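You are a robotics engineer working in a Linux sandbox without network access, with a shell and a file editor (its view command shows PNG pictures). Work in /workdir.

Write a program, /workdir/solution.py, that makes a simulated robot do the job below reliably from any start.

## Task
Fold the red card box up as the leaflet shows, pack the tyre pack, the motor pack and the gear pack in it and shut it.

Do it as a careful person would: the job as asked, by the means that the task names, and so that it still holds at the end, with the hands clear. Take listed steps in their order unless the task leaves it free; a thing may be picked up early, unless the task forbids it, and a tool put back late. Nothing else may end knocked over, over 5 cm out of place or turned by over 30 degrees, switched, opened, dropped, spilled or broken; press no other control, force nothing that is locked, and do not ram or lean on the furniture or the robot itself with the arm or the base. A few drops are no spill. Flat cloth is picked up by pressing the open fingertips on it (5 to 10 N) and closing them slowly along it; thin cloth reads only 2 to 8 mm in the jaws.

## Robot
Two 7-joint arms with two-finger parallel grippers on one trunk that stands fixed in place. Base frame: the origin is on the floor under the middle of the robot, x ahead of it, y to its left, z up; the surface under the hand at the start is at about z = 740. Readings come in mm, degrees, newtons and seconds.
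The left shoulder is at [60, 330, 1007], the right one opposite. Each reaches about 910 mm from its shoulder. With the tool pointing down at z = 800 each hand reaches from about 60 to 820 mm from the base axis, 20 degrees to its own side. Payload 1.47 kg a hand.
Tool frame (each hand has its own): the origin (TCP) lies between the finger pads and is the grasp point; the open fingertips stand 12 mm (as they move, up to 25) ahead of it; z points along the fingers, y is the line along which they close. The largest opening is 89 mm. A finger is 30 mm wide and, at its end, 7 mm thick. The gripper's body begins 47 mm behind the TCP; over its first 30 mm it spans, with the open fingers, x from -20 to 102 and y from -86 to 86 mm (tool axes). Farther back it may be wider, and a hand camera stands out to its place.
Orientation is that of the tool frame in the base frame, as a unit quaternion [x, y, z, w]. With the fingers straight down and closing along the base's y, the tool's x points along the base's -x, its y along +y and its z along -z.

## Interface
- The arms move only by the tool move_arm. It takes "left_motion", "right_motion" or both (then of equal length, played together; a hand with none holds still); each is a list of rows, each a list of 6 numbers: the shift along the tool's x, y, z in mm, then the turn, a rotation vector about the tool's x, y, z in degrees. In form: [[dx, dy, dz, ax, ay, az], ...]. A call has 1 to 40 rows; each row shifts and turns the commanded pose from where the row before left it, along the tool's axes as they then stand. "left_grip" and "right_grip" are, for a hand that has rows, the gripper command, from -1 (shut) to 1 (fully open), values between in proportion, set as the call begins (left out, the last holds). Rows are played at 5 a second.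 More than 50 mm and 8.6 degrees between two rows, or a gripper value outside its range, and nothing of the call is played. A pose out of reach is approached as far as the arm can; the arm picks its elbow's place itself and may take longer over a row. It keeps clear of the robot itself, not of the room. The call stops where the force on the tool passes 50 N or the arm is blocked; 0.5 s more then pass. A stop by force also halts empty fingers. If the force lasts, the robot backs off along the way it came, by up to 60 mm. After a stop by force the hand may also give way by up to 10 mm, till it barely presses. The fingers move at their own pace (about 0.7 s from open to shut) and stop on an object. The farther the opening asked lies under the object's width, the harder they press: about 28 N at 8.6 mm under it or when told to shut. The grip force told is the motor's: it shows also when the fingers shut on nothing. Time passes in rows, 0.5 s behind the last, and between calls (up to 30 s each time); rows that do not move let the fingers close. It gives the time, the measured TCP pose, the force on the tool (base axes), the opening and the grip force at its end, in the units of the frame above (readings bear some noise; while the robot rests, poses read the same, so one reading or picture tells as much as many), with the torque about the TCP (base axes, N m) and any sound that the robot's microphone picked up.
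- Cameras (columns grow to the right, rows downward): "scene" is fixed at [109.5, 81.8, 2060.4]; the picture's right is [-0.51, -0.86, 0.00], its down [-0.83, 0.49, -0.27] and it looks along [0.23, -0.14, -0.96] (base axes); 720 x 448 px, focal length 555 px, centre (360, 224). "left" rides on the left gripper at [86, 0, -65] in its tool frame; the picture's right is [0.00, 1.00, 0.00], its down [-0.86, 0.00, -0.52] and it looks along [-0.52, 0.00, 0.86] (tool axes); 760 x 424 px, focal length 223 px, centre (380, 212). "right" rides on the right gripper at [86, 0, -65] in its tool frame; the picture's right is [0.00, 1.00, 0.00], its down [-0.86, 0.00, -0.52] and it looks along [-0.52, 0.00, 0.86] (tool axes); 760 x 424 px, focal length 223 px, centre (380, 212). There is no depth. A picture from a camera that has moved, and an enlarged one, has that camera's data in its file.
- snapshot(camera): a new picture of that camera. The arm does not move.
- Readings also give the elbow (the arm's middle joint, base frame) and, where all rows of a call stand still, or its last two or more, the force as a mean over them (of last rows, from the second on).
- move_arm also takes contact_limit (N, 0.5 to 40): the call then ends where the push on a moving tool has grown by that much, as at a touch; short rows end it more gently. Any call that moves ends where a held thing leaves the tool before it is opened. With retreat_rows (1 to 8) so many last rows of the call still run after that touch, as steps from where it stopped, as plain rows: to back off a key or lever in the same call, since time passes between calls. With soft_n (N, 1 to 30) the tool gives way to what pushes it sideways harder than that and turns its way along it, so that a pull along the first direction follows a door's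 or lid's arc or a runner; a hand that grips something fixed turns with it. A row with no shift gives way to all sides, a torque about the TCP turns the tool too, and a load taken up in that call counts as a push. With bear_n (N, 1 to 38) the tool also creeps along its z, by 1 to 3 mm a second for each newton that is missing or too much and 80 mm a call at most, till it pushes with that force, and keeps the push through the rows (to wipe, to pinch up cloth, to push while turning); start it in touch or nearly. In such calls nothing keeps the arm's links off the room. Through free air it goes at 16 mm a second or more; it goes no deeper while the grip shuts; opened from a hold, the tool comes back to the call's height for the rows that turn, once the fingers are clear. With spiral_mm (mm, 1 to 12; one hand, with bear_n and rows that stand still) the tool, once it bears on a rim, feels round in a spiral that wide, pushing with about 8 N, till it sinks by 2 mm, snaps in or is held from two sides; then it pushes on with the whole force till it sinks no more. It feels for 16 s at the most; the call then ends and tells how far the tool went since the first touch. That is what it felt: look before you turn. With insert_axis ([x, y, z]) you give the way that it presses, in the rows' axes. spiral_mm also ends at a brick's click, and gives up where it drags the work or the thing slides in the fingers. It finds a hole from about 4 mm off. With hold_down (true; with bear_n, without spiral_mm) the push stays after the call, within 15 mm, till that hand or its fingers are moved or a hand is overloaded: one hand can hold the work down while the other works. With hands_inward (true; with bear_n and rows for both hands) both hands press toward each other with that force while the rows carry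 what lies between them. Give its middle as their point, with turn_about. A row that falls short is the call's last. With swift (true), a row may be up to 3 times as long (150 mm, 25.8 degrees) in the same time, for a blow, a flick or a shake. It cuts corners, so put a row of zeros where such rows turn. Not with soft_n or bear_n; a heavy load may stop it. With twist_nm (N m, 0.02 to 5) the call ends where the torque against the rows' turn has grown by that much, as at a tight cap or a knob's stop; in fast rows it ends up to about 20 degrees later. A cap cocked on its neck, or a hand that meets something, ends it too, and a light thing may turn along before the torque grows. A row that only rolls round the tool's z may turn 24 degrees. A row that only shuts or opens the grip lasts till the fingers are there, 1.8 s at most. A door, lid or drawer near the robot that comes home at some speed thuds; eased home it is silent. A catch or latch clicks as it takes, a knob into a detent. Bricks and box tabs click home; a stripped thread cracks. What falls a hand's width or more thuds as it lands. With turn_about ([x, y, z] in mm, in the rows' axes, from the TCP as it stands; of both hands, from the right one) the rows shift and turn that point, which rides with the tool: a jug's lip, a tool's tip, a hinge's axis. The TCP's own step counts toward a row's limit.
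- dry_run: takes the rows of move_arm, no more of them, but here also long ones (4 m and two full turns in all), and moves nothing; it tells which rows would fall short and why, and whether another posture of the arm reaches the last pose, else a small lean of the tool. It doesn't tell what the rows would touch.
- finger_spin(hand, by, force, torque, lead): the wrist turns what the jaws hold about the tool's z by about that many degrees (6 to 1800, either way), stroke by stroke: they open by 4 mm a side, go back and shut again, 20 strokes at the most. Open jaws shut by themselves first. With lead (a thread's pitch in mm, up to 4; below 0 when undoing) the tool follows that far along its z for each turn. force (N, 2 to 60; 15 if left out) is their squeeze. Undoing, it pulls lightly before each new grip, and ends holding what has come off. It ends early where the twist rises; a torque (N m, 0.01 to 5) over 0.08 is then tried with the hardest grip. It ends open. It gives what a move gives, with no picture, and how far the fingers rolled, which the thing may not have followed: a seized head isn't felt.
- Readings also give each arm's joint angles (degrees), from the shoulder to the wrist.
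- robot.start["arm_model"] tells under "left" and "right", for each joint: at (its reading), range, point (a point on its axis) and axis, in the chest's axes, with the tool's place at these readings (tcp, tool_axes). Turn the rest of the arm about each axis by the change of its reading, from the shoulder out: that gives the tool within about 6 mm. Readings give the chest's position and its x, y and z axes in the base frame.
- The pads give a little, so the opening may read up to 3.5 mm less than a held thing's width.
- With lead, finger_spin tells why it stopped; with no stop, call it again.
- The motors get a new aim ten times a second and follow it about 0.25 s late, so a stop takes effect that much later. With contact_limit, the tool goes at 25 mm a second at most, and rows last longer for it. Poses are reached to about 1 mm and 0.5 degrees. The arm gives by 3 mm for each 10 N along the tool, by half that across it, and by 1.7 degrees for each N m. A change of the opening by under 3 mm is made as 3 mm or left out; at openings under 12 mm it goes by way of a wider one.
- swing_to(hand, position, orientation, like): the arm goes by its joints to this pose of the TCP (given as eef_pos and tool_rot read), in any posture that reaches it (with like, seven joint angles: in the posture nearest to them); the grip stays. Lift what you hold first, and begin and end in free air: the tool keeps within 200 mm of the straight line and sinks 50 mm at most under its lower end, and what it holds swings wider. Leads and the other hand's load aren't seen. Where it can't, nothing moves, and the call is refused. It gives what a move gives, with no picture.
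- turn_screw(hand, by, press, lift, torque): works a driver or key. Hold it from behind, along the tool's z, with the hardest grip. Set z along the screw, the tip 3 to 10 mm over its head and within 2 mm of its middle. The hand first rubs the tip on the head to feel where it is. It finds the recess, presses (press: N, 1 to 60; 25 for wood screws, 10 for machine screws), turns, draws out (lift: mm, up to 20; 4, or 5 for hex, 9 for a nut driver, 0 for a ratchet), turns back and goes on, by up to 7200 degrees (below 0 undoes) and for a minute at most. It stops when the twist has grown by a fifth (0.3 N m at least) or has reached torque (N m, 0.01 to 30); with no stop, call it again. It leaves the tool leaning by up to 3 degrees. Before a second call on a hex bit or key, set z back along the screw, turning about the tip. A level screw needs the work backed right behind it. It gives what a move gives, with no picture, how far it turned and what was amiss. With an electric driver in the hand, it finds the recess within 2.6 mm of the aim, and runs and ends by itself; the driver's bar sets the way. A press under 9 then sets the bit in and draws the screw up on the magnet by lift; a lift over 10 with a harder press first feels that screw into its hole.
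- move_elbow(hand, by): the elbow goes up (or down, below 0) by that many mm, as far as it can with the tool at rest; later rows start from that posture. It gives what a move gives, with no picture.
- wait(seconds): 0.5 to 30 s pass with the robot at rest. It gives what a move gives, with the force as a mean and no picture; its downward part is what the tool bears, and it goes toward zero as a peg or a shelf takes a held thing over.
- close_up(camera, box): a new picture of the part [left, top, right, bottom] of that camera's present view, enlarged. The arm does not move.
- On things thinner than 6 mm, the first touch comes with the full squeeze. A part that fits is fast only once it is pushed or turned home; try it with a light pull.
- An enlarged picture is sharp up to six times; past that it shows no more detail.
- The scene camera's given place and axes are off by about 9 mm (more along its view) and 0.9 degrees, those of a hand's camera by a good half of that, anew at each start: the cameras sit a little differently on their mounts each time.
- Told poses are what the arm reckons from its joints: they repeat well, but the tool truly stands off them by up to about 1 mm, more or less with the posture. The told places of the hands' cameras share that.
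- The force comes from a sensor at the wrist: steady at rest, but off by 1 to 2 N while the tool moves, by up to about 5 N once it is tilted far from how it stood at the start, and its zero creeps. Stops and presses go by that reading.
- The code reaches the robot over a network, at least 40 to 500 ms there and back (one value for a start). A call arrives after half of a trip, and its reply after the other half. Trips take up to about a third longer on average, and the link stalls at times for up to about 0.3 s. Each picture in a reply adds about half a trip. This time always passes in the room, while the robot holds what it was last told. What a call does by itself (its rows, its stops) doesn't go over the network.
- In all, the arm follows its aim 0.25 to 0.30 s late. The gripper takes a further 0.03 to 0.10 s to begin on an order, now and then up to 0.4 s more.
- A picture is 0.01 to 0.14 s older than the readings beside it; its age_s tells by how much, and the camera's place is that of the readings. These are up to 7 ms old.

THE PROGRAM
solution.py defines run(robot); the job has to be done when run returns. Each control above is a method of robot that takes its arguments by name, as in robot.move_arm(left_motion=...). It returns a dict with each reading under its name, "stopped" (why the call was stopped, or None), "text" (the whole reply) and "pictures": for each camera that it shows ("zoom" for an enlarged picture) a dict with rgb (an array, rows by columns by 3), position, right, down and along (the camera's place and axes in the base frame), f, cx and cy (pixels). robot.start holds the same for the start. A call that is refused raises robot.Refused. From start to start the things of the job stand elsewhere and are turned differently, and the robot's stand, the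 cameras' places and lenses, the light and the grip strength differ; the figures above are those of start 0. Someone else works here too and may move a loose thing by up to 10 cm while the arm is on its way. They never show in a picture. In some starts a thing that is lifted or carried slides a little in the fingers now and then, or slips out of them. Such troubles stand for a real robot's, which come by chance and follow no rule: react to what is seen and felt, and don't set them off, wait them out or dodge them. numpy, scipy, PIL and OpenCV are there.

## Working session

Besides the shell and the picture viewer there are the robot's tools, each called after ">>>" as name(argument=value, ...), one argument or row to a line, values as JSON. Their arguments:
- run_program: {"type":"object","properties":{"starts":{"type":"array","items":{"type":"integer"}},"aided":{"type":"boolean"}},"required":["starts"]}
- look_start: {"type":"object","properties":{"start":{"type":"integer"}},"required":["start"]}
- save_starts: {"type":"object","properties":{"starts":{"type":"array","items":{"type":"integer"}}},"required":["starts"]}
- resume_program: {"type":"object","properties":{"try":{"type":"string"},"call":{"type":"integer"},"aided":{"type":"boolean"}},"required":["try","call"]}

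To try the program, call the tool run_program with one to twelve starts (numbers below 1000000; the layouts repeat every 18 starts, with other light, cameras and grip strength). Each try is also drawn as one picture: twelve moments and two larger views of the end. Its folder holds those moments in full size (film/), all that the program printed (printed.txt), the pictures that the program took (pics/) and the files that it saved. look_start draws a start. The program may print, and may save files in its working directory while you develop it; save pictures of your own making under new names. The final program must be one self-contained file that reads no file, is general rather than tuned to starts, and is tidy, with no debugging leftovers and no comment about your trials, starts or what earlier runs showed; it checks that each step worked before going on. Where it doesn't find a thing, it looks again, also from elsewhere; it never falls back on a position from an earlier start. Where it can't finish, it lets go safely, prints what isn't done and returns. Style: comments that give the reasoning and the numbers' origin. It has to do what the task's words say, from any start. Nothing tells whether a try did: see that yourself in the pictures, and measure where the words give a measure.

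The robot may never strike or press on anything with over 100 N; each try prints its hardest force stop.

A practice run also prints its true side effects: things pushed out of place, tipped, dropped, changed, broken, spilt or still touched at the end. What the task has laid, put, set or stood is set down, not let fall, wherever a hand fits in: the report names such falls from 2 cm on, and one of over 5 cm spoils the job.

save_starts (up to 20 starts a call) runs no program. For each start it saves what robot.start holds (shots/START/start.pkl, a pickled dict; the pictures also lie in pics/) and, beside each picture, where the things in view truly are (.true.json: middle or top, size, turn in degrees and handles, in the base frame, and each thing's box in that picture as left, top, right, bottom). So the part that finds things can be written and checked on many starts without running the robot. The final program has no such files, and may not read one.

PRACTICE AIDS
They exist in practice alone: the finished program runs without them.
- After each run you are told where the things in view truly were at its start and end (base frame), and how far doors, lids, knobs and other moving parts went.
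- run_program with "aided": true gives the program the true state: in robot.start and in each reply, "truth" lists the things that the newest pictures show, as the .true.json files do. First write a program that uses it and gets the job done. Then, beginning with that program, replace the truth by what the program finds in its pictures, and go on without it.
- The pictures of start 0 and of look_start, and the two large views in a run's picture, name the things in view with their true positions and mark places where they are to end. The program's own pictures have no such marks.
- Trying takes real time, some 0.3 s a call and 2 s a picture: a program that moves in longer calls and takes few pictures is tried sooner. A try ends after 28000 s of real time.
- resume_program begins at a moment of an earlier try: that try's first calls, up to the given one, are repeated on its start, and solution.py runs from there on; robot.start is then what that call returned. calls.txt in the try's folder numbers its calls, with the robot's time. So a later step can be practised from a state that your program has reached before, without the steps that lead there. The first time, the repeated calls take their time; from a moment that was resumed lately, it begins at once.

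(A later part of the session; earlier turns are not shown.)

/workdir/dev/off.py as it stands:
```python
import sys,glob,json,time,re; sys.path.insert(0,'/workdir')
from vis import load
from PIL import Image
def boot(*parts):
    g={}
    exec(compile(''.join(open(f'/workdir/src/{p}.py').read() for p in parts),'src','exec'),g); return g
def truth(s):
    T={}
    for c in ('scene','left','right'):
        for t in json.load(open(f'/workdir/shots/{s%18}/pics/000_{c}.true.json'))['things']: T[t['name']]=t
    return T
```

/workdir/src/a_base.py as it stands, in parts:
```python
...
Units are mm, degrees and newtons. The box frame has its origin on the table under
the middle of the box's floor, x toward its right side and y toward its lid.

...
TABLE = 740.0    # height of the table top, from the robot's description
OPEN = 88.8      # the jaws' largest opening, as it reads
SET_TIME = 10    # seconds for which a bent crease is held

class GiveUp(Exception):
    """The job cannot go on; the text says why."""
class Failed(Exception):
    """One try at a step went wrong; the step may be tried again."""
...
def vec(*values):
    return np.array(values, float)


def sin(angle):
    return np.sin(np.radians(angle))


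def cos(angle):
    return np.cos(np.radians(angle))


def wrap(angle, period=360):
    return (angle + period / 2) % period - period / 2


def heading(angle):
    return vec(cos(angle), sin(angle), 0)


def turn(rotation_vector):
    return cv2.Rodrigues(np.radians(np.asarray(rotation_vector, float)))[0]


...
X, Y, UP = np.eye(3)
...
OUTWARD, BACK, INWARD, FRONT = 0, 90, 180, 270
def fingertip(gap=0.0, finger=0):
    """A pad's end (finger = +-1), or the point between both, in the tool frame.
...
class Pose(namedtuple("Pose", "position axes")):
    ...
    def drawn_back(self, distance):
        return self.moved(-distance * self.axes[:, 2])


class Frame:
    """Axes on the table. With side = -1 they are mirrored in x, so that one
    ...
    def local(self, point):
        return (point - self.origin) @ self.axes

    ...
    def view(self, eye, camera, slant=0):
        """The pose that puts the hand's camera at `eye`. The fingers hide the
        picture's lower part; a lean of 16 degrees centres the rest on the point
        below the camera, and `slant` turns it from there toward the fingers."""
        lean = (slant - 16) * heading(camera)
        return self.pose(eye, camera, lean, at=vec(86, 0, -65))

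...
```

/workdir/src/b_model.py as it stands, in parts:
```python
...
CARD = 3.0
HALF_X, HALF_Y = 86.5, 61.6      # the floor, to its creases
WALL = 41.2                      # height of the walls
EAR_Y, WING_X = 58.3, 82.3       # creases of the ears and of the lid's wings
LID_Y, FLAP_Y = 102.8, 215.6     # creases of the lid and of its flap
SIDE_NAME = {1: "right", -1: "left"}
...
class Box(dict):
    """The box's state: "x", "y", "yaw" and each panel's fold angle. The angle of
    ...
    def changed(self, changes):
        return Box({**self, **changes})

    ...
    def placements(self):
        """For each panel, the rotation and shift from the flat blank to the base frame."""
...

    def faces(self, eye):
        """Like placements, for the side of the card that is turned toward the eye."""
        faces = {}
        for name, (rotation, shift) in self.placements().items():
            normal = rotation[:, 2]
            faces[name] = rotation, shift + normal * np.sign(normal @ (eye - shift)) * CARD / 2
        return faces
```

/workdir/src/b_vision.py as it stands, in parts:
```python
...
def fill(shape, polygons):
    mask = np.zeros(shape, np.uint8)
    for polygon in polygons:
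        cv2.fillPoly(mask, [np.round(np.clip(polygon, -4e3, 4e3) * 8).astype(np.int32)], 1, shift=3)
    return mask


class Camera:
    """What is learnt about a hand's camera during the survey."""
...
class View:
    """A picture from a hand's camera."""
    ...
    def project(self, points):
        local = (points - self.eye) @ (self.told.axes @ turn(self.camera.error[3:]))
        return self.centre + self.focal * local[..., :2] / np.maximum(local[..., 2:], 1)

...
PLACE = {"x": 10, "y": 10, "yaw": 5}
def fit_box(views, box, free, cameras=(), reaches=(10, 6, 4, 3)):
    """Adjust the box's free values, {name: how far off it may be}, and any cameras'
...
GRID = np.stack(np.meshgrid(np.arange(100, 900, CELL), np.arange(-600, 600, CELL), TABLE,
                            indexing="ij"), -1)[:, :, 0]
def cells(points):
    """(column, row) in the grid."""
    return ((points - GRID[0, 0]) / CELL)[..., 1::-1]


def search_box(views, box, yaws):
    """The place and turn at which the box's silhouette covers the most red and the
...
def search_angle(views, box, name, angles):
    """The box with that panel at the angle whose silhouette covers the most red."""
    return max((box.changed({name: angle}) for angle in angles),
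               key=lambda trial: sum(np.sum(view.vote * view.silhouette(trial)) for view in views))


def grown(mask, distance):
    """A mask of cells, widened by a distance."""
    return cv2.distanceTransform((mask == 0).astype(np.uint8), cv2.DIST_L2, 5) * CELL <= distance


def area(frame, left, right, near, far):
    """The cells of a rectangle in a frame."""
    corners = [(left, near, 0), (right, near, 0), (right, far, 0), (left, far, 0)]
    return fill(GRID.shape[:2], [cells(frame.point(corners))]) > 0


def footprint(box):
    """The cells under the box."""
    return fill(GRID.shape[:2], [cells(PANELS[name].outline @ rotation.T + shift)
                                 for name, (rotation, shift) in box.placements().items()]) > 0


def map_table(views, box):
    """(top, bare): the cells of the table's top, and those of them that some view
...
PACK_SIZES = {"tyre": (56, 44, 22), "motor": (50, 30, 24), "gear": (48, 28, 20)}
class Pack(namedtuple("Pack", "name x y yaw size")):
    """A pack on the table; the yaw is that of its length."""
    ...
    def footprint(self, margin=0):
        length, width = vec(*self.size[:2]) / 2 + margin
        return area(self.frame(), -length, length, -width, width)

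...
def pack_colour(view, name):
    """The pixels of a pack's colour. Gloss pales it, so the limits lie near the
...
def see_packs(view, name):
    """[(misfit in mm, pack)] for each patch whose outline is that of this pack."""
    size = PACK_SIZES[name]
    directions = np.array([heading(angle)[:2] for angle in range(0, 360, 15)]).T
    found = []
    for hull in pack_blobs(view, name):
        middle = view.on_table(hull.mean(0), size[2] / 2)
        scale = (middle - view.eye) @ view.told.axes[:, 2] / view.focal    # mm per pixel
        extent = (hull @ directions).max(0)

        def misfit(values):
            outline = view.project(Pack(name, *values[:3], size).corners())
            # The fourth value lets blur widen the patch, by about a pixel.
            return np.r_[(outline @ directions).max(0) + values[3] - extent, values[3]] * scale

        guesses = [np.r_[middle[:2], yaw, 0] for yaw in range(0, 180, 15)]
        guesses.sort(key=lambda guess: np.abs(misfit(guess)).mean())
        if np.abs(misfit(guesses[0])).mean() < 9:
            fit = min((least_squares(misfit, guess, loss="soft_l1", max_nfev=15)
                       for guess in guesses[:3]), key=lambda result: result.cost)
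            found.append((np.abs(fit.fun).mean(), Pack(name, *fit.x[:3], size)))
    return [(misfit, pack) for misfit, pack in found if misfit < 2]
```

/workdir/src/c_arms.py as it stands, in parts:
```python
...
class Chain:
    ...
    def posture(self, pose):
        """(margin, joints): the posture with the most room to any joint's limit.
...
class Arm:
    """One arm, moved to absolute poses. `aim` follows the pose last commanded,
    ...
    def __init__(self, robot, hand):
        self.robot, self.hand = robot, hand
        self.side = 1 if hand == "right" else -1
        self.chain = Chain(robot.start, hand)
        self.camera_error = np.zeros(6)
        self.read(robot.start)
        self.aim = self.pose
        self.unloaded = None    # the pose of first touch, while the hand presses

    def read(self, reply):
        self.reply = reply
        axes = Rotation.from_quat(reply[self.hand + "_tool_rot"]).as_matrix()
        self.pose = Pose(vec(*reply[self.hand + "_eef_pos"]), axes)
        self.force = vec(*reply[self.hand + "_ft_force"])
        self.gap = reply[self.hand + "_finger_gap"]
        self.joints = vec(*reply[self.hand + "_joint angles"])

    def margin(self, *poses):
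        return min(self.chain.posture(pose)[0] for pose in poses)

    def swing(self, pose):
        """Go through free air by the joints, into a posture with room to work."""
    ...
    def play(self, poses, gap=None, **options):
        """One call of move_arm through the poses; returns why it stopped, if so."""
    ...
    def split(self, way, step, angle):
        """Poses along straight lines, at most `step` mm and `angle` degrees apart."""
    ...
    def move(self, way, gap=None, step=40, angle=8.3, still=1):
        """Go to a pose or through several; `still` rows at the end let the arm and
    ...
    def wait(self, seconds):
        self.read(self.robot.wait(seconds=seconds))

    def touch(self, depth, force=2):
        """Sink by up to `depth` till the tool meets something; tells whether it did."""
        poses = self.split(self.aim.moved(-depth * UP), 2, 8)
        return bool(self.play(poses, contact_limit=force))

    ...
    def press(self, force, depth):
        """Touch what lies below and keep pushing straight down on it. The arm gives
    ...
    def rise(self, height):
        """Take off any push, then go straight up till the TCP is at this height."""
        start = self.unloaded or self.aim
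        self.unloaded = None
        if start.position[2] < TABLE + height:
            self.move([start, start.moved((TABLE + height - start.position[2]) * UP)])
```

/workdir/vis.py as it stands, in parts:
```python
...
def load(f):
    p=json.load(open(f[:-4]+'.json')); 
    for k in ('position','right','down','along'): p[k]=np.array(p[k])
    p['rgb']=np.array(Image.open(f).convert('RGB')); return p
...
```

```bash
cd /workdir; python3 - <<'E'
s=open('src/b_model.py').read()
s=s.replace('''    def faces(self, eye):''','''    def outside(self, name, x, y):
        """The box-frame point on a panel's outer face that is at (x, y) when flat."""
        rotation, shift = self.placements()[name]
        return self.frame().local(rotation @ vec(x, y, -CARD / 2) + shift)

    def middle(self):
        """The middle of the flat blank, on the table."""
        return self.frame().point((0, 48, 0))

    def faces(self, eye):''')
open('src/b_model.py','w').write(s)
s=open('src/b_vision.py').read()
s=s.replace('''            found.append((np.abs(fit.fun).mean(), Pack(name, *fit.x[:3], size)))
    return [(misfit, pack) for misfit, pack in found if misfit < 2]
''','''            if np.abs(fit.fun).mean() < 1.6 and abs(fit.fun[-1]) < 4:
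                found.append((np.abs(fit.fun).mean(), Pack(name, *fit.x[:3], size)))
    return found
''')
open('src/b_vision.py','w').write(s)
s=open('src/c_arms.py').read()
s=s.replace("self.camera_error = np.zeros(6)","self.camera = Camera()")
s=s.replace('''    def margin(self, *poses):''','''    def snapshot(self):
        return View(self.robot.snapshot(camera=self.hand)["pictures"][self.hand], self.camera)

    def margin(self, *poses):''')
s+='''    def hover(self, pose):
        """Come to stand over a pose, above all that is on the table."""
        self.rise(CLEAR)
        self.swing(pose.moved(max(0, TABLE + CLEAR - pose.position[2]) * UP))

    def rest(self):
        """Wait at the arm's own side, out of the other hand's way and view."""
        pose = Frame(340, 0, -90, self.side).pose((380, 0, 260), INWARD)
        if norm(self.aim.position - pose.position) > 20:
            self.hover(pose)


'''
s=s.replace("TABLE + height - start.position[2]) * UP)])\n\n\n","TABLE + height - start.position[2]) * UP)])\n\n")
open('src/c_arms.py','w').write(s)
s=open('src/a_base.py').read()
s=s.replace("SET_TIME = 10 ","CLEAR = 190      # TCP height that passes over the half-open lid (140 mm)\nSET_TIME = 10 ")
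open('src/a_base.py','w').write(s)
E
cat > src/d_moves.py <<'E'
# ------------------------------------------------- the hands' moves on the card

class Edge:
    """A flat panel as the hand that folds it meets it: a point on its crease, the
    heading from there to its free edge, and the distance to that edge."""

    GAP = 34    # with a lean of 10 degrees the idle finger is 6 mm up, clear of the card

    def __init__(self, frame, crease, away, length, camera):
        self.frame, self.crease, self.away = frame, vec(*crease, 0), heading(away)
        self.length, self.camera = length, camera
        outer = np.sign(heading(camera - 90) @ self.away)
        self.pad = fingertip(self.GAP, outer)
        self.nail = fingertip() - 5 * outer * Y    # the shut tips' side toward the crease

    def pose(self, out, up, lean=10, at=None):
        point = self.crease + out * self.away + up * UP
        return self.frame.pose(point, self.camera, lean * self.away, self.pad if at is None else at)

    def start(self):
        return self.pose(self.length + 6, 6)

    def place(self, arm):
        """How far out from the crease and how high the working pad is."""
        point = self.frame.touched(arm.pose, self.pad) - self.crease
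        return point @ self.away, point[2]


def lift_edge(arm, edge):
    """Stand a flat panel up. No finger fits under it, so the outer finger's rubber
    pad is pushed against its cut edge and carries it round by friction."""
    length, away = edge.length, edge.frame.axes @ edge.away
    arm.move(edge.start(), gap=edge.GAP)
    zero = arm.force
    if not arm.touch(12):
        raise Failed("no table was felt beside the panel")
    level = edge.place(arm)[1] - 0.5
    for push in (11, 13, 15):    # the crease's moment needs about 5 N at a friction of 0.6
        out, up = length - push / 1.6, level - 0.7
        arm.move(edge.pose(length + 6, level), step=5)
        for _ in range(4):
            arm.move(edge.pose(out, up), step=5, still=2)
            force = arm.force - zero
            if force @ away > push - 1:
                break
            out -= min(6, (push - force @ away) / arm.STIFF_ACROSS)
            up += np.clip((force[2] - 2.5) / 5, -1, 0.5)    # keep the tip down on the table
        radius = edge.place(arm)[0]
        arm.move([edge.pose(radius * cos(a) + (out - radius) * min(1, (75 - a) / 35),
                            up + 0.97 * radius * sin(a)) for a in range(7, 57, 7)]
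                 + [edge.pose(0, 0.72 * length), edge.pose(-0.2 * length, 0.7 * length)], step=8)
        lifted = (arm.force - zero) @ away > 1.5    # the raised panel pushes back
        arm.move([edge.pose(0, 0.75 * length), edge.pose(length / 2, length + 12),
                  edge.pose(length + 27, length + 12)], step=12, still=0)
        if lifted:
            return
        arm.move(edge.start(), step=20)
    raise Failed("the panel's edge slid off the pad")


def overbend(arm, edge, angle, lean):
    """Push a half-raised panel over to an angle with the shut tips, and hold it."""
    def behind(a, radius):
        return edge.pose(radius * cos(a) + CARD / 2 * sin(a),
                         CARD / 2 + radius * sin(a) - CARD / 2 * cos(a), lean, edge.nail)

    length = edge.length
    arm.move(edge.pose(length + 27, length + 12), gap=0, still=2)
    arm.move([behind(30, length + 9), behind(50, length)]
             + [behind(a, length - 7) for a in (*range(60, angle - 9, 10), angle - 5, angle)], step=10)
    arm.wait(SET_TIME)
    arm.move([behind(a, length - 5) for a in range(angle - 20, 69, -20)]
             + [edge.pose(30, 90, lean, edge.nail)], still=0)


def ear_grip(frame, end, side_angle, angle):
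    """The pose that holds the front (end = -1) or back ear at a fold angle, 33 mm
    from its crease and 24 mm up."""
    slant = 90 - side_angle
    point = turn((0, slant, 0)) @ vec(-33 * sin(angle), end * (EAR_Y + 33 * cos(angle)), 24)
    camera = FRONT - angle if end < 0 else BACK + angle
    return frame.pose(point + (HALF_X, 0, CARD / 2), camera, (slant, 0))


def pinch_card(arm, pose, gap):
    """Come down over a single thickness of card and shut the jaws on it."""
    arm.move(pose.drawn_back(45), gap=gap, still=2)
    if arm.play(arm.split(pose, 5, 8), contact_limit=6):
        raise Failed("a finger came down on the card's edge")
    arm.grip(0)
    if not 1.5 < arm.gap < 5:
        raise Failed(f"the jaws read {arm.gap} mm where the card should be")


def let_go_card(arm):
    arm.grip(25)
    arm.move(arm.aim.drawn_back(60), still=0)


def wall_grip(box, side, lean, camera=FRONT, lift=0):
    """The pose that holds a side wall by its middle. The box may be tipped onto its
    back crease ("floor" above 0) or its front crease, and the hand tips with it."""
    tilt, slant = box["floor"], 90 - box[SIDE_NAME[side] + " side"]
    pivot = vec(0, np.sign(tilt) * HALF_Y, CARD / 2)
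    point = vec(HALF_X + 17 * sin(slant), 8, CARD / 2 + 17)
    point = pivot + turn((-tilt, 0, 0)) @ (point - pivot) + lift * UP
    return box.frame(side).pose(point, camera, (0, lean + tilt))


def front_pose(frame, y, z, gap, finger, lean):
    """A pad (-1 the front one, 1 the rear one) at (y, z) on the box's middle line."""
    return frame.pose((0, y, z), INWARD, (0, -lean), fingertip(gap, finger))


def raise_front(arm, frame):
    """Slide the front finger under the slightly raised front panels and stand them up."""
    def under(a):
        return front_pose(frame, -HALF_Y - 72 * cos(a) - 2 * sin(a),
                          CARD / 2 + 72 * sin(a) - 2 * cos(a), 70, -1, 35)

    arm.move([front_pose(frame, y, z, 70, -1, 35) for y, z in ((-165, 90), (-160, 6), (-136, 6))],
             gap=70, still=0)
    arm.move([under(a) for a in range(10, 96, 5)], step=10)
    arm.wait(SET_TIME)
    arm.move([under(a) for a in range(80, 39, -10)] + [front_pose(frame, -150, 60, 70, -1, 35)],
             step=20, still=0)


def roll_front(arm, frame):
    """Roll the inner wall over the ears and press its tabs into the floor's slots.

    The rear fingertip pushes the panels over and down while the front finger comes
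    to lie against the outer wall. The jaws then close by steps as the hand rights
    itself, which folds the inner wall flat against the ears.
    """
    arm.move([front_pose(frame, y, z, 46, 1, 47) for y, z in ((-150, 75), (-135, 55))], gap=46)
    arm.move([front_pose(frame, y, z, 46, 1, 47) for y, z in
              ((-110, 62), (-90, 70), (-68, 73), (-52, 70), (-40, 62), (-32, 49))], step=6)
    for gap, lean, y, z in ((41, 40, -62, 15), (35, 33, -62, 15), (29, 27, -62, 15),
                            (23, 20, -62, 15), (27, 14, -63, 10), (27, 0, -63, 5)):
        arm.move(front_pose(frame, y, z, gap, -1, lean), gap=gap, step=6, angle=3, still=2)
    arm.move(front_pose(frame, -63, 5, 9, -1, 0), gap=0, step=6, still=3)
    for lean in (5, 10, 0, -5, 5, 10, 0):    # rocking brings the tabs over their slots
        arm.move(front_pose(frame, -63, 5, 9, -1, lean), angle=3, still=2)
        if "click" in str(arm.reply.get("heard")):
            break
    arm.move(front_pose(frame, -63, 5, 9, -1, 0), angle=3)
    arm.grip(40)


E
cat > src/e_job.py <<'E'
# ------------------------------------------------------------------- the job

class Bench:
    """The two arms, and all that is known of the table, the box and the packs."""

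    def __init__(self, robot):
        self.right, self.left = Arm(robot, "right"), Arm(robot, "left")
        self.arms = {1: self.right, -1: self.left}
        self.box = None
        self.packs = {}      # those still on the table
        self.locked = ()     # panels that can no longer turn

    def overview(self, arm, point, height=320, camera=INWARD, slant=0):
        """A picture from over a point, with the other hand out of the way."""
        arm.rise(CLEAR)
        self.arms[-arm.side].rest()
        arm.hover(Frame(*point[:2], -90, arm.side).view((0, 0, height), camera, slant))
        if arm.gap < 80:
            arm.grip(OPEN)
        return arm.snapshot()

    def survey(self):
        """Find the blank, the packs and the free table. Each camera sees the blank from
        three headings, which also tells how it sits on its mount."""
        views = []
        for rounds in (((450, 170, 400, 250), (480, 20, 330, INWARD), (490, 60, 280, 70)),
                       ((380, 250, 380, BACK), (540, 150, 380, 130), (350, 0, 330, 220))):
            for arm, (x, y, height, camera) in product(self.arms.values(), rounds):
                views.append(self.overview(arm, (x, -arm.side * y), height, camera))
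            box = search_box(views, Box(x=450, y=0), range(0, 360, 4))
            cameras = [arm.camera for arm in self.arms.values()]
            self.box, fitting = fit_box(views, box, PLACE, cameras, (10, 8, 6, 4, 3, 3))
            if fitting > 0.8:
                break
            views = []
        else:
            raise GiveUp("the flat blank was not found")
        self.top, self.bare = map_table(views, self.box)
        for name in PACK_SIZES:
            self.packs[name] = self.pick_out(views, name) or self.search_pack(name)
            self.bare |= self.packs[name].footprint(25) & self.top

    def pick_out(self, views, name):
        """The pack on the table's top on which most views agree, or None."""
        found = [(misfit, pack) for view in views for misfit, pack in see_packs(view, name)
                 if (pack.footprint() & self.top).any()]

        def support(entry):
            return sum(np.hypot(entry[1].x - other.x, entry[1].y - other.y) < 12
                       for _, other in found) - entry[0]

        return max(found, key=support)[1] if found else None

    def search_pack(self, name):
        """Look for a pack over each part of the table in turn."""
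        for (x, y), arm in product(((400, 200), (520, 220), (330, 260), (450, 60)), self.arms.values()):
            pack = self.pick_out([self.overview(arm, (x, -arm.side * y), 300)], name)
            if pack:
                return pack
        raise GiveUp(f"the {name} pack was not found")

    def look(self, arm, choices=None):
        """Measure the box from above. `choices` gives, for the panels just worked on,
        the angles that they may now have."""
        choices = choices or {}
        for tried, arm in enumerate((arm, self.arms[-arm.side], arm)):
            views = [self.overview(arm, self.box.middle(), 320 + 40 * tried)]
            box = self.box
            for turned in ((), range(-40, 41, 4)):    # first where it was, then all over
                if turned:
                    box = search_box(views, self.box, box["yaw"] + np.array(turned))
                for name, angles in [*choices.items()] * 2:
                    box = search_angle(views, box, name, angles)
                free = {name: 10 if name in choices else 2
                        for name in PANELS if name in box and name not in self.locked}
                box, fitting = fit_box(views, box, {**PLACE, **free})
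                if fitting > 0.7:
                    self.box = box
                    self.note_packs(views)
                    return
        raise GiveUp("the box is no longer to be seen as it should be")

    def note_packs(self, views):
        """Keep up with packs that someone has moved."""
        for name in self.packs:
            self.packs[name] = self.pick_out(views, name) or self.packs[name]

    def recheck(self, arm):
        """Measure the box's place again from where the hand now hovers."""
        box, fitting = fit_box([arm.snapshot()], self.box, PLACE)
        if fitting < 0.45 or norm(box.middle() - self.box.middle()) > 10:
            raise Failed("the box is not where it was")
        self.box = box

    def let_go(self, first):
        """Take both hands up off the work."""
        for arm in (first, self.arms[-first.side]):
            if 1.5 < arm.gap < 20:
                let_go_card(arm)
            arm.rise(CLEAR)

    def attempt(self, name, arm, act, choices, done, tries=3):
        """Do a step, look at what came of it, and do it again if it fell short."""
        for _ in range(tries):
            try:
                act()
            except Failed as reason:
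                print(f"{name}: {reason}")
            self.let_go(arm)
            self.look(arm, choices)
            if done():
                return
        raise GiveUp(f"{name} did not work")

    # ---- room to work

    def blocked(self):
        return self.top & ~self.bare

    def work_area(self, box, far=285):
        """Where the card and the fingers may come while the box lies there."""
        return area(box.frame(), -170, 170, -230, far)

    def choose_spot(self, nearest, support, far, reachable=lambda box: True):
        """A place for the box, square to the robot, with the table under the part of it
        from y = `support` back, and nothing standing near it up to y = `far`."""
        def cost(box):
            loose = area(box.frame(), -130, 130, support, 250) & ~self.top
            return (5 * np.sum(loose | self.work_area(box, far) & self.blocked())
                    + np.hypot(box["x"] - 380, box["y"]))

        spots = [Box(x=x, y=y, yaw=-90) for x, y in product(range(nearest, 520, 6), range(-120, 121, 12))]
        return next(filter(reachable, sorted(spots, key=cost)))

    def clear_away(self, zone):
        """Set the packs that lie in a zone aside, each at the nearest free place."""
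        for name in self.packs:
            for _ in range(4):
                if not (self.packs[name].footprint(3) & zone).any():
                    break
                try:
                    self.set_aside(name, zone)
                except Failed as reason:
                    print(f"setting the {name} pack aside: {reason}")
            else:
                raise GiveUp(f"the {name} pack could not be moved out of the way")

    def other_packs(self, name):
        return np.any([np.zeros_like(self.top)] + [pack.footprint() for other, pack in
                                                   self.packs.items() if other != name], 0)

    def set_aside(self, name, zone):
        pack = self.packs[name]
        zone = zone | self.reserved | footprint(self.box)
        standing = self.blocked() | self.other_packs(name)
        goals = []
        for yaw in (0, 90):    # its length along the base's x or y
            body, reach = (Pack(name, *GRID[25, 25, :2], yaw, vec(*pack.size) + extra).footprint(5)[:51, :51]
                           for extra in ((0, 0, 0), (60, 10, 0)))
            taken = cv2.dilate((zone | ~self.top).astype(np.uint8), body.astype(np.uint8))
            taken |= cv2.dilate(standing.astype(np.uint8), reach.astype(np.uint8))
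            goals += [pack._replace(x=x, y=y, yaw=yaw) for x, y, _ in GRID[::2, ::2][taken[::2, ::2] == 0]]
        goals.sort(key=lambda goal: np.hypot(goal.x - pack.x, goal.y - pack.y)
                   + 0.3 * abs(wrap(goal.yaw - pack.yaw, 180)))
        for goal in goals:
            choice = self.choose_hand(pack, goal)
            if choice:
                self.carry(*choice, name, goal)
                return
        raise GiveUp(f"there is no free place for the {name} pack")

    # ---- carrying packs

    @staticmethod
    def pack_grip(pack, camera, bottom=0):
        """The pose that holds a pack by its ends, the pads 13 mm down on it."""
        return pack.frame().pose((0, 0, bottom + pack.size[2] - 13), camera,
                                 at=fingertip(pack.size[0]))

    def choose_hand(self, pack, goal):
        """The arm, and its camera's heading in the pack's frame, that best take the
        pack to its goal by a turn of 90 degrees at most; None if neither can."""
        goal = goal._replace(yaw=pack.yaw + wrap(goal.yaw - pack.yaw, 180))
        options = []
        for arm, camera in product(self.arms.values(), (BACK, FRONT)):
            postures = [arm.chain.posture(self.pack_grip(place, camera, height))
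                        for place, height in product((pack, goal), (0, CLEAR))]
            margin = min(margin for margin, _ in postures)
            if margin > 10 and np.ptp([joints[6] for _, joints in postures]) < 170:
                options.append((margin - 0.02 * arm.side * (pack.y + goal.y), arm.side, camera))
        if not options:
            return None
        _, side, camera = max(options)
        return self.arms[side], camera

    def take(self, arm, camera, name):
        """Look at the pack from close by and take it by its ends."""
        self.arms[-arm.side].rest()
        pack = self.packs[name]
        arm.hover(self.pack_grip(pack, camera))
        arm.grip(OPEN)
        seen = self.pick_out([arm.snapshot()], name)
        self.packs[name] = seen or self.search_pack(name)
        if not seen or np.hypot(seen.x - pack.x, seen.y - pack.y) > 20:
            raise Failed("it is not where it was")
        pack = seen._replace(yaw=pack.yaw + wrap(seen.yaw - pack.yaw, 180))
        length = pack.size[0]
        arm.move(self.pack_grip(pack, camera, 25), gap=length + 20, still=2)
        touched = arm.touch(25, 4)
        if not touched:
            arm.grip(length - 10)
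        if touched or abs(arm.gap - length + 1.5) > 4:
            arm.grip(length + 20)
            raise Failed("the fingers missed it")
        return pack

    def carry(self, arm, camera, name, goal, via=(), floor=0):
        """Carry a pack to its goal, low over the table, and set it down by touch."""
        pack = self.take(arm, camera, name)
        yaw = pack.yaw + wrap(goal.yaw - pack.yaw, 180)
        stops = [(pack.x, pack.y), *via, (goal.x, goal.y)]
        way = []
        for start, end in zip(stops, stops[1:]):
            height = self.carrying_height(name, start, end)
            way.append(self.pack_grip(pack._replace(x=start[0], y=start[1]), camera, height))
            pack = pack._replace(x=end[0], y=end[1], yaw=yaw)
            way.append(self.pack_grip(pack, camera, height))
        way.append(self.pack_grip(pack, camera, floor + 8))
        try:
            arm.move(way, step=25)
            held = abs(arm.gap - pack.size[0] + 1.5) < 4
        finally:
            arm.touch(arm.aim.position[2] - self.pack_grip(pack, camera, floor - 4).position[2], 3)
            arm.grip(pack.size[0] + 6)
            arm.rise(CLEAR)
        if not held:
            self.packs[name] = self.search_pack(name)
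            raise Failed("it slipped out of the fingers")
        self.packs[name] = pack

    def carrying_height(self, name, start, end):
        """Just over what stands on this stretch: walls are 44 mm high, packs and the tray 24."""
        line = np.zeros(self.top.shape, np.uint8)
        cv2.line(line, *(tuple(np.round(cells(vec(*p, 0))).astype(int).tolist()) for p in (start, end)), 1)
        stretch = grown(line, 50)
        if "right side" in self.box or "left side" in self.box:
            if (stretch & footprint(self.box)).any():
                return 48
        return 32 if (stretch & (self.blocked() | self.other_packs(name))).any() else 12


class Job(Bench):
    """The leaflet's steps."""

    def pin(self, arm, frame, point, camera, lean, force=25):
        """Hold the card down on the table with the shut fingertips."""
        pose = frame.pose((*point, CARD + 10), camera, lean)
        arm.hover(pose)
        arm.move(pose, gap=0, still=2)
        arm.press(force, 16)

    # ---- step 2: the sides

    def side_edge(self, side, camera):
        return Edge(self.box.frame(side), (HALF_X, 0), 0, WALL, camera)

    def fold_side(self, side, worker, camera=FRONT, holder_camera=FRONT):
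        name = SIDE_NAME[side] + " side"

        def act():
            self.clear_away(area(self.box.frame(side), 0, 170, -70, 70))
            worker.hover(self.side_edge(side, camera).start())
            # In line with the push, so that the blank does not turn.
            self.pin(self.arms[-worker.side], self.box.frame(side), (-30, 0), holder_camera, (-25, 0), 30)
            self.recheck(worker)
            edge = self.side_edge(side, camera)
            if self.box[name] < 35:
                lift_edge(worker, edge)
            overbend(worker, edge, 157, 15)

        # The floor's corners push the ears outward a little as the side goes over.
        choices = {name: range(0, 111, 10), **{f"{SIDE_NAME[side]} {end} ear": range(0, -41, -10)
                                               for end in ("front", "back")}}
        self.attempt(f"folding the {name}", worker, act, choices, lambda: self.box[name] > 75)

    def fold_first_side(self):
        """A flat blank cannot be gripped, so one side is folded where the blank lies:
        the one that the hands reach best and that has bare table beside it."""
        options = []
        for side, worker, camera, other in product(SIDE_NAME, self.arms.values(), *[(FRONT, BACK)] * 2):
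            frame, edge = self.box.frame(side), self.side_edge(side, camera)
            holding = frame.pose((-30, 0, CARD), other, (-25, 0))
            margin = min(worker.margin(edge.start(), edge.pose(-30, CLEAR)),
                         self.arms[-worker.side].margin(holding, holding.moved(CLEAR * UP)))
            lacking = np.sum(area(frame, 60, 150, -25, 25) & ~self.bare)
            own_side = -worker.side * frame.axes[1, 0]    # else the arms would cross
            options.append((margin + 30 * own_side - lacking, side, worker.side, camera, other))
        _, side, hand, camera, other = max(options)
        self.fold_side(side, self.arms[hand], camera, other)
        return side

    def sliding_way(self, goal):
        """The box's states on a way to the goal that bends toward the robot as far as
        it must to keep the card off whatever stands on the table."""
        start, turned = self.box, wrap(goal["yaw"] - self.box["yaw"])
        count = 4 + int(abs(turned) / 8)
        ways = []
        for bend in range(0, 81, 10):
            states = []
            for part in np.linspace(0, 1, count + 1):
                yaw = start["yaw"] + part * turned
                middle = start.middle() + part * (goal.middle() - start.middle())
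                x, y, _ = middle - 48 * heading(yaw + 90) - bend * sin(180 * part) ** 0.5 * X
                states.append(start.changed({"x": x, "y": y, "yaw": yaw}))
            covered = [footprint(state) for state in states]
            ways.append((np.sum(grown(np.any(covered[1:], 0), 10) & self.blocked()) + bend / 10,
                         bend, states, grown(np.any(covered, 0), 12)))
        return min(ways)[2:]

    def slide_to(self, goal, sides):
        """Slide and turn the box to a place by a raised side wall, in several grips if
        one wrist cannot turn that far."""
        for _ in range(6):
            if (norm(goal.middle() - self.box.middle()) < 12
                    and abs(wrap(goal["yaw"] - self.box["yaw"])) < 4):
                return
            self.clear_away(self.sliding_way(goal)[1])
            states, options = self.sliding_way(goal)[0], []
            for arm, side, camera in product(self.arms.values(), sides, (FRONT, BACK)):
                poses = [wall_grip(state, side, 0, camera) for state in states]
                postures = [arm.chain.posture(pose) for pose in [poses[0].moved(CLEAR * UP)] + poses]
                count = 0
                while (count < len(postures) and postures[count][0] > 12
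                       and abs(postures[count][1][6] - postures[max(count - 1, 0)][1][6]) < 90):
                    count += 1
                options.append((count - 1, -arm.side * poses[-1].position[1], arm.side, side, camera))
            count, _, hand, side, camera = max(options)
            if count < 2:
                break
            arm = self.arms[hand]

            def act():
                self.take_wall(arm, side, 0, camera)
                arm.move([wall_grip(state, side, 0, camera) for state in states[1:count]], step=15, angle=5)
                self.box = states[count - 1]

            self.attempt("sliding the box", arm, act, {}, lambda: True)
        raise GiveUp("the box could not be brought in front of the robot")

    def take_wall(self, arm, side, lean, camera=FRONT):
        self.arms[-arm.side].rest()
        arm.hover(wall_grip(self.box, side, lean, camera).drawn_back(45))
        self.recheck(arm)
        pinch_card(arm, wall_grip(self.box, side, lean, camera), 30)

    # ---- steps 3 and 6: the ears

    def fold_ear(self, side, end):
        """Take the ear between the pads and twist it round its crease."""
        worker, holder = self.arms[side], self.arms[-side]
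        name = f"{SIDE_NAME[side]} {'front' if end < 0 else 'back'} ear"
        held = []

        def grip(angle):
            return ear_grip(self.box.frame(side), end, self.box[SIDE_NAME[side] + " side"], angle)

        def act():
            self.clear_away(self.work_area(self.box))
            start = self.box[name]
            worker.hover(grip(start))
            self.pin(holder, self.box.frame(-side), (30, 20 if end < 0 else -15),
                     BACK if end < 0 else FRONT, (15, -25 * end))
            self.recheck(worker)
            pinch_card(worker, grip(start), 36)
            worker.move([grip(angle) for angle in np.linspace(start, 145, 22)[1:]])
            worker.wait(SET_TIME)
            worker.move([grip(angle) for angle in np.linspace(145, 85, 9)[1:]])
            # Seen from above, a folded ear is red on red; the jaws tell that it came along.
            if worker.gap > 1.5:
                held.append(name)
                self.box[name] = 86

        self.attempt(f"folding the {name}", worker, act, {}, lambda: held)

    # ---- steps 4 and 5: the front wall

    def start_front(self):
        """Tip the box onto its front crease: 45 degrees leave the front panels standing
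        off the table by about 18, enough for a finger to go under them."""
        def act():
            self.clear_away(self.work_area(self.box))
            self.take_wall(self.right, 1, 20)
            self.right.move([wall_grip(self.box.changed({"floor": -a}), 1, 20, lift=min(2, a / 10))
                             for a in range(5, 46, 5)])
            self.right.wait(3)
            self.right.move([wall_grip(self.box.changed({"floor": -a}), 1, 20, lift=min(2, a / 10))
                             for a in range(42, -1, -6)])

        self.attempt("starting the front wall", self.right, act, {"front": range(0, 41, 5)},
                     lambda: self.box["front"] > 11)

    def fold_front(self):
        def act():
            self.clear_away(self.work_area(self.box))
            self.right.hover(front_pose(self.box.frame(), -150, 90, 70, -1, 30))
            self.pin(self.left, self.box.frame(-1), (30, 20), BACK, (15, 25))
            self.recheck(self.right)
            if self.box["front"] < 40:
                raise_front(self.right, self.box.frame())
            roll_front(self.right, self.box.frame())
            self.box.update(front=89, top=80, inner=99)

        choices = {"front": range(89, 0, -10), "top": (80, 60, 40, 20, 0), "inner": (99, 70, 40, 20, 0)}
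        self.attempt("locking the front wall", self.right, act, choices, lambda: self.box["front"] > 80)
        self.box.update(front=89, top=80, inner=99)
        self.locked = ("front", "top", "inner")

    # ---- step 7: the back wall

    def tipped(self, goal, tilt, part):
        """The box at a tilt, that part of the way to the goal."""
        moved = {key: self.box[key] + part * wrap(goal[key] - self.box[key], 3600 if key != "yaw" else 360)
                 for key in PLACE}
        return self.box.changed({**moved, "floor": tilt})

    def tip_onto_lid(self, spot):
        """Stand the box on its back crease, which bends it against the table. It sinks
        back to about 43 degrees and stays so, the lid flat and free to work on."""
        def act():
            self.clear_away(self.work_area(spot) | self.work_area(self.box))
            start = self.box["floor"]
            self.take_wall(self.right, 1, -35)
            self.right.move([wall_grip(self.tipped(spot, a, min(1, (a - start) / 40)), 1, -35, lift=1)
                             for a in np.linspace(start, 88, 18)[1:]], step=15, angle=6)
            self.right.wait(SET_TIME)
            self.right.move([wall_grip(self.tipped(spot, a, 1), 1, -35, lift=1) for a in range(80, 47, -8)])
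            self.box = self.tipped(spot, 43, 1)

        self.attempt("folding the back wall", self.right, act, {"floor": range(0, 61, 5)},
                     lambda: self.box["floor"] > 30)

    def tip_onto_floor(self, spot):
        def act():
            self.clear_away(self.work_area(spot) | self.work_area(self.box))
            start = self.box["floor"]
            self.take_wall(self.right, 1, -30)
            self.right.move([wall_grip(self.tipped(spot, start * (1 - part), part), 1, -30, lift=part < 1)
                             for part in np.linspace(0, 1, 9)[1:]], step=15)
            self.box = self.tipped(spot, 0, 1).changed({"back": max(start, self.box["back"])})

        self.attempt("standing the box on its floor", self.right, act,
                     {"floor": range(0, 61, 10), "back": range(0, 61, 5)}, lambda: self.box["floor"] < 5)
        self.box["floor"] = 0
        self.locked += ("floor",)

    # ---- step 8: the flap and the wings

    @staticmethod
    def flap_edge(box):
        return Edge(box.frame(), (20, FLAP_Y), 90, 32.5, INWARD)

    def fold_flap(self):
        """The flap is only stood up, and springs back to about 50 degrees: its spring
        against the front wall is what will keep the lid shut. It comes before the
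        wings, over which the holding hand has to lie."""
        def act():
            self.right.hover(self.flap_edge(self.box).start())
            self.pin(self.left, self.box.frame(-1), (0, 135), FRONT, (42, -10), 35)
            self.recheck(self.right)
            lift_edge(self.right, self.flap_edge(self.box))

        self.attempt("folding the flap", self.right, act,
                     {"flap": range(0, 91, 10), "floor": range(0, 61, 5)}, lambda: self.box["flap"] > 35)

    def fold_wing(self, side):
        """To a little over square, so that the wing passes inside the side wall."""
        name, worker = SIDE_NAME[side] + " wing", self.arms[side]

        def edge():
            return Edge(self.box.frame(side), (WING_X, 171), 0, 32.5, BACK)

        def act():
            self.clear_away(self.work_area(self.box))
            worker.hover(edge().start())
            self.pin(self.arms[-side], self.box.frame(-side), (30, 165), BACK, (25, 0), 35)
            self.recheck(worker)
            if self.box[name] < 35:
                lift_edge(worker, edge())
            overbend(worker, edge(), 165, 10)

        self.attempt(f"folding the {name}", worker, act,
                     {name: range(0, 121, 10), "floor": range(0, 61, 5)}, lambda: self.box[name] > 88)

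    # ---- packing

    # Side by side with their lengths from front to back: 11 mm or more between them,
    # and room left for the wings (14 mm) and the flap (25 mm).
    SLOTS = {"tyre": 42, "motor": -6, "gear": -48}

    def is_packed(self, view, name):
        """Whether the pack's colour shows over at least a fifth of its place in the box."""
        length, width, height = PACK_SIZES[name]
        x = self.SLOTS[name] + vec(-width, width, width, -width) / 2
        y = 2 + vec(-length, -length, length, length) / 2
        corners = self.box.frame().point(np.column_stack([x, y, np.full(4, CARD + height)]))
        return pack_colour(view, name)[fill(view.shape, [view.project(corners)]) > 0].mean() > 0.2

    def pack(self, name):
        for _ in range(4):
            pack, frame = self.packs[name], self.box.frame()
            x, y, _ = frame.point((self.SLOTS[name], 2, 0))
            goal = pack._replace(x=x, y=y, yaw=self.box["yaw"] + 90)
            # In from the side, far enough out for the hand's camera to pass the raised lid.
            across, along, _ = frame.local(vec(pack.x, pack.y, TABLE))
            out = np.sign(across)
            via = [(out * min(max(abs(across), 200), 215), 2, 0), (out * 145, 2, 0)]
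            choice = self.choose_hand(pack, goal)
            if not choice:
                break
            try:
                self.carry(*choice, name, goal, frame.point(via)[:, :2], CARD)
            except Failed as reason:
                print(f"packing the {name} pack: {reason}")
            self.let_go(choice[0])
            self.look(choice[0])
            if self.is_packed(choice[0].snapshot(), name):
                del self.packs[name]
                return
        raise GiveUp(f"the {name} pack could not be put in")

    # ---- step 9: the lid

    def bring_lid_over(self):
        """The left hand pushes the back wall up and the lid over from behind, while the
        right one keeps the box down by its front wall."""
        frame, edge = self.box.frame(-1), fingertip() - 15 * X

        def behind(wall):
            return frame.pose(Box(back=wall).outside("lid", 35, FLAP_Y + 1) - 20 * UP, BACK, at=edge)

        def on_lid(lid, lean):
            point = Box(back=90, lid=lid).outside("lid", 35, LID_Y + 85)
            return frame.pose(point, BACK, (0, lean), edge)

        start = behind(self.box["back"]).moved(20 * frame.axes[:, 1])
        self.left.hover(start)
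        wall = self.box.frame().pose((30, -63, 56), BACK, (0, -24))
        self.right.hover(wall)
        self.recheck(self.right)
        self.right.move(wall, gap=0, still=2)
        self.right.press(12, 16)
        self.left.move(start, gap=0)
        self.left.move([behind(wall) for wall in np.linspace(self.box["back"], 85, 8)], step=12)
        self.left.move([on_lid(lid, lean) for lid, lean in ((10, 0), (25, 8), (40, 16), (50, 22), (58, 25))],
                       step=12, still=2)
        self.right.rise(75)
        self.right.move(self.right.aim.moved(frame.axes @ vec(0, -40, 50)))

    def tuck_flap(self):
        """The right hand's front finger bends the flap in behind the front wall while
        its rear finger brings the lid down; the left hand stands behind the box."""
        frame, gap = self.box.frame(), 24

        def on_flap(lid, flap):
            point = Box(back=90, lid=lid, flap=flap).outside("flap", 25, FLAP_Y + 18)
            return frame.pose(point, INWARD, (0, -43), fingertip(gap, -1))

        def on_lid(lid, lean):
            point = Box(back=90, lid=lid).outside("lid", 25, LID_Y + 98)
            return frame.pose(point, INWARD, (0, -lean), fingertip(gap, 1))

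        def fence(y, z):
            return self.box.frame(-1).pose((-25, y, z), BACK, at=fingertip(70) - 15 * X)

        self.right.swing(on_flap(58, 51).moved(50 * UP))
        self.right.move(on_flap(58, 51).moved(20 * UP), gap=gap, still=2)
        self.right.move(on_flap(59, 51), step=10)
        self.left.move([self.left.aim.moved(frame.axes @ vec(0, 30, 80)), fence(95, 110), fence(85, 38)], gap=70)
        self.left.move(fence(62, 38), step=5)
        offset = np.zeros(3)
        for lid, flap in ((62, 60), (64, 72), (66, 84), (68, 94), (70, 102), (73, 103), (75, 103), (77, 102)):
            pose = on_flap(lid, flap)
            self.right.move(pose.moved(offset), step=6, still=2)
            if lid < 72:    # make up for the arm's give under the springs' 4 to 5 N
                offset += 0.7 * (pose.position - self.right.pose.position)
        self.right.move([on_lid(78, 33), on_lid(80, 23)], step=6, angle=4)
        self.left.move([fence(85, 38), fence(100, 150)])
        self.left.rest()
        self.right.move([on_lid(lid, lean) for lid, lean in ((83, 13), (86, 3), (89, 0), (92, 0))],
                        step=4, angle=4, still=2)
        self.right.wait(SET_TIME)

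    def shut_lid(self):
        def act():
            self.bring_lid_over()
            self.tuck_flap()
            self.box.update(back=88, lid=90, flap=90)

        self.attempt("shutting the lid", self.right, act,
                     {"lid": range(90, -1, -10), "back": range(88, 30, -10)},
                     lambda: self.box["back"] + self.box["lid"] > 172, tries=1)

    # ---- all of it

    def steps(self):
        """The steps in their order, each as (what it does, the call)."""
        yield "find the blank and the packs", self.prepare
        yield "fold the sides", self.fold_sides
        for side, word in SIDE_NAME.items():
            yield f"fold the {word} front ear", lambda side=side: self.fold_ear(side, -1)
        yield "start the front wall", self.start_front
        yield "lock the front wall", self.fold_front
        for side, word in SIDE_NAME.items():
            yield f"fold the {word} back ear", lambda side=side: self.fold_ear(side, 1)
        yield "fold the back wall", lambda: self.tip_onto_lid(self.lid_spot)
        yield "fold the flap", self.fold_flap
        for side, word in SIDE_NAME.items():
            yield f"fold the {word} wing", lambda side=side: self.fold_wing(side)
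        yield "stand the box up", lambda: self.tip_onto_floor(self.spot)
        for name in PACK_SIZES:
            yield f"put the {name} pack in", lambda name=name: self.pack(name)
        yield "shut the lid", self.shut_lid

    def prepare(self):
        self.survey()
        # Nearer than 356 mm, the wrist that rolls the front wall meets the robot's body.
        self.spot = self.choose_spot(356, -125, 268)
        self.lid_spot = self.choose_spot(
            310, -50, 320, lambda box: self.right.margin(self.flap_edge(box).pose(60, CLEAR)) > 15)
        self.reserved = (self.work_area(self.spot) | self.work_area(self.lid_spot)
                         | self.sliding_way(self.spot)[1])
        self.clear_away(self.reserved)

    def fold_sides(self):
        side = self.fold_first_side()
        self.slide_to(self.spot, [side])
        self.fold_side(-side, self.arms[-side])


def run(robot):
    job = Job(robot)
    steps = list(job.steps())
    try:
        while steps:
            steps[0][1]()
            steps.pop(0)
    except (GiveUp, Failed, robot.Refused) as reason:
        print(f"Stopped: {reason}. Not done: {', '.join(name for name, _ in steps)}.")
    for arm in job.arms.values():
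        try:
            job.let_go(arm)
            arm.rest()
        except (Failed, robot.Refused) as reason:
            print(f"The {arm.hand} hand could not be parked: {reason}")
E
cat > dev/debug.py <<'E'


# ======================= development only
import time as _time, sys as _sys, traceback as _tb
np.set_printoptions(precision=1, suppress=True, linewidth=200)
_T = {}; _N = [0]; _run = run
_NAMES = {'front wall':'front','wall top':'top','inner wall':'inner','back wall':'back','lid flap':'flap','left lid wing':'left wing','right lid wing':'right wing'}
def _short(n): return ''.join(w[0].upper() if w in ('left','right') else w[:2] if ' ' in n else w[:4] for w in n.split())
class _Spy:
    def __init__(s, r): s._r = r; s.start = r.start; s.Refused = r.Refused; s._note(r.start)
    def _note(s, r):
        for t in r.get('truth') or []:
            n = t['name'].replace('red card box ', ''); _T[_NAMES.get(n, n)] = t; t['call'] = _N[0]
        if r.get('heard'): _log('    heard', r['heard'])
        if r.get('stopped') and 'contact' not in r['stopped'] and 'grown' not in r['stopped']: _log('    stop', r['stopped'][:90])
        s.t = r.get('time', getattr(s, 't', 0))
    def __getattr__(s, k):
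        def f(**kw):
            _N[0] += 1; r = getattr(s._r, k)(**kw); s._note(r); return r
        return f
_LOG = []
def _log(*a):
    _LOG.append('[%d] ' % _N[0] + ' '.join(str(x) for x in a))
def _cmp(box, full=True):
    o = '%.0f %.0f %.0f' % (box['x'], box['y'], box['yaw']); t = _T.get('red card box')
    if t:
        c = Frame(*t['centre'][:2], t['yaw']).point((0, HALF_Y * (cos(t['tilt']) - 1), 0))
        o += ' err %s' % vec(box['x'] - c[0], box['y'] - c[1], wrap(box['yaw'] - t['yaw']))
    if full:
        for n in PANELS:
            tv = t['tilt'] if n == 'floor' and t else _T.get(n, {}).get('now')
            if tv is not None and n == 'back': tv -= t['tilt']
            if n in box or (tv and abs(tv) > 3): o += ' %s=%.0f' % (_short(n), box[n]) + ('' if tv is None or abs(tv - box[n]) < 2.5 else '(%.0f)' % tv)
    return o
def _wrap(cls, name, after=None, before=None):
    f = getattr(cls, name) if cls else globals()[name]
    def g(*a, **k):
        if before: before(*a, **k)
        r = f(*a, **k)
        if after: after(r, *a, **k)
        return r
    if cls: setattr(cls, name, g)
    else: globals()[name] = g
_Q = [0]
_wrap(None, 'fit_box', lambda r, *a, **k: _Q.__setitem__(0, r[1]) or (r[1] < .7 and _log('    poor fit %.2f' % r[1], _cmp(r[0], False))))
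_wrap(Bench, 'look', lambda r, s, *a: _log('  look q%.2f' % _Q[0], _cmp(s.box)))
_wrap(Bench, 'recheck', lambda r, s, *a: _log('  recheck q%.2f' % _Q[0], _cmp(s.box, False)))
_wrap(Bench, 'attempt', before=lambda s, n, *a, **k: _log('*', n))
_wrap(Bench, 'survey', lambda r, s: _log('survey', _cmp(s.box), [(n, round(p.x), round(p.y)) for n, p in s.packs.items()]))
_wrap(Bench, 'choose_spot', lambda r, *a: _log('spot', dict(r)))
def _pk(r, s, arm, cam, name):
    t = _T.get(name + ' pack'); _log('  took', name, arm.hand, 'gap', arm.gap, vec(r.x, r.y, r.yaw), 'err', t and vec(r.x - t['centre'][0], r.y - t['centre'][1], wrap(r.yaw - t['yaw'], 180)))
_wrap(Bench, 'take', _pk)
def _cr(r, s, arm, cam, name, goal, *a):
    t = _T.get(name + ' pack'); _log('  put', name, vec(goal.x, goal.y, goal.yaw), 'true', t and (t['centre'], t['yaw'], t['tilt']))
_wrap(Bench, 'carry', _cr)
_wrap(Arm, 'press', lambda r, s, *a: _log('  press', s.hand, s.force, 'z', round(s.pose.position[2] - TABLE, 1)))
_print = print
def print(*a): _log('!!', *a); _print(*a)
def run(robot):
    spy = _Spy(robot)
    try: _run(spy)
    except Exception: _log(_tb.format_exc()); _print(_tb.format_exc()[-600:])
    _log('end t=%.0f' % spy.t); open('log.txt', 'w').write('\n'.join(_LOG) + '\n')
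E
cat > mk.sh <<'E'
#!/bin/bash
# mk.sh [extra dev files]: builds solution.py; with no argument the clean program
cd /workdir; cat src/a_base.py src/b_model.py src/b_vision.py src/c_arms.py src/d_moves.py src/e_job.py > solution.py
for f in "$@"; do cat dev/$f.py >> solution.py; done; python3 -m py_compile solution.py
E
./mk.sh debug; cat > dev/t7.py <<'E'
from off import *
import pickle
globals().update(boot('a_base','b_model','b_vision','c_arms','d_moves','e_job'))
np.set_printoptions(precision=0,suppress=True,linewidth=200)
ims=[]
for s in range(12):
    class R: start=pickle.load(open(f'shots/{s}/start.pkl','rb'))
    J=Job(R); F=iter([f for f in sorted(glob.glob(f'runs/036_start{s}/pics/*.png')) if '/000_' not in f]); o=[]
    J.overview=lambda arm,*a: View(load(next(F)),arm.camera)
    def carry(arm,cam,name,goal): o.append('%s:%s%.0f'%(name[0],arm.hand[0],np.hypot(goal.x-J.packs[name].x,goal.y-J.packs[name].y))); J.packs[name]=goal
    J.carry=carry; J.fold_side=lambda side,w,c,h: o.append(('side',side,w.hand,c,h)); t=time.time()
    J.prepare(); J.fold_first_side()
    print(s,list(J.spot.values())[:2],list(J.lid_spot.values())[:2],o,'%.1f'%(time.time()-t))
    im=np.dstack([J.top*90+footprint(J.box)*100,J.bare*100+J.reserved*60,J.other_packs('')*255]).astype('u1'); ims.append(im[::-1,::-1])
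Image.fromarray(np.vstack([np.hstack(ims[i:i+4]) for i in (0,4,8)])).save('pics/a.png')
E
python3 dev/t7.py
```

```text
0 [416, 0] [370, 0] ['m:l26', 'g:l44', ('side', 1, 'right', 90, 90)] 2.3
1 [416, 0] [370, 0] ['g:l75', ('side', 1, 'right', 90, 90)] 1.9
2 [380, 0] [334, 24] ['t:r24', 'g:r17', ('side', 1, 'right', 90, 90)] 1.4
3 [464, 24] [388, -36] ['t:r69', 'g:l62', ('side', 1, 'right', 90, 90)] 5.7
4 [356, 36] [310, 36] ['t:l112', ('side', 1, 'right', 270, 270)] 1.9
5 [416, 24] [358, 24] [('side', 1, 'right', 90, 90)] 2.1
6 [416, 120] [352, 36] ['m:l97', 'g:l76', ('side', 1, 'right', 90, 90)] 8.8
7 [416, 0] [370, 0] ['t:r60', ('side', 1, 'right', 270, 90)] 2.0
8 [464, 48] [388, -36] ['t:r1', 'm:l54', ('side', 1, 'right', 90, 90)] 12.3
9 [380, 0] [340, 0] ['m:r51', 'g:l40', ('side', 1, 'right', 90, 270)] 2.0
10 [380, 0] [352, 0] ['t:r44', ('side', 1, 'right', 270, 90)] 1.6
11 [416, -60] [370, 0] ['t:r352', ('side', 1, 'right', 90, 90)] 1.8
```

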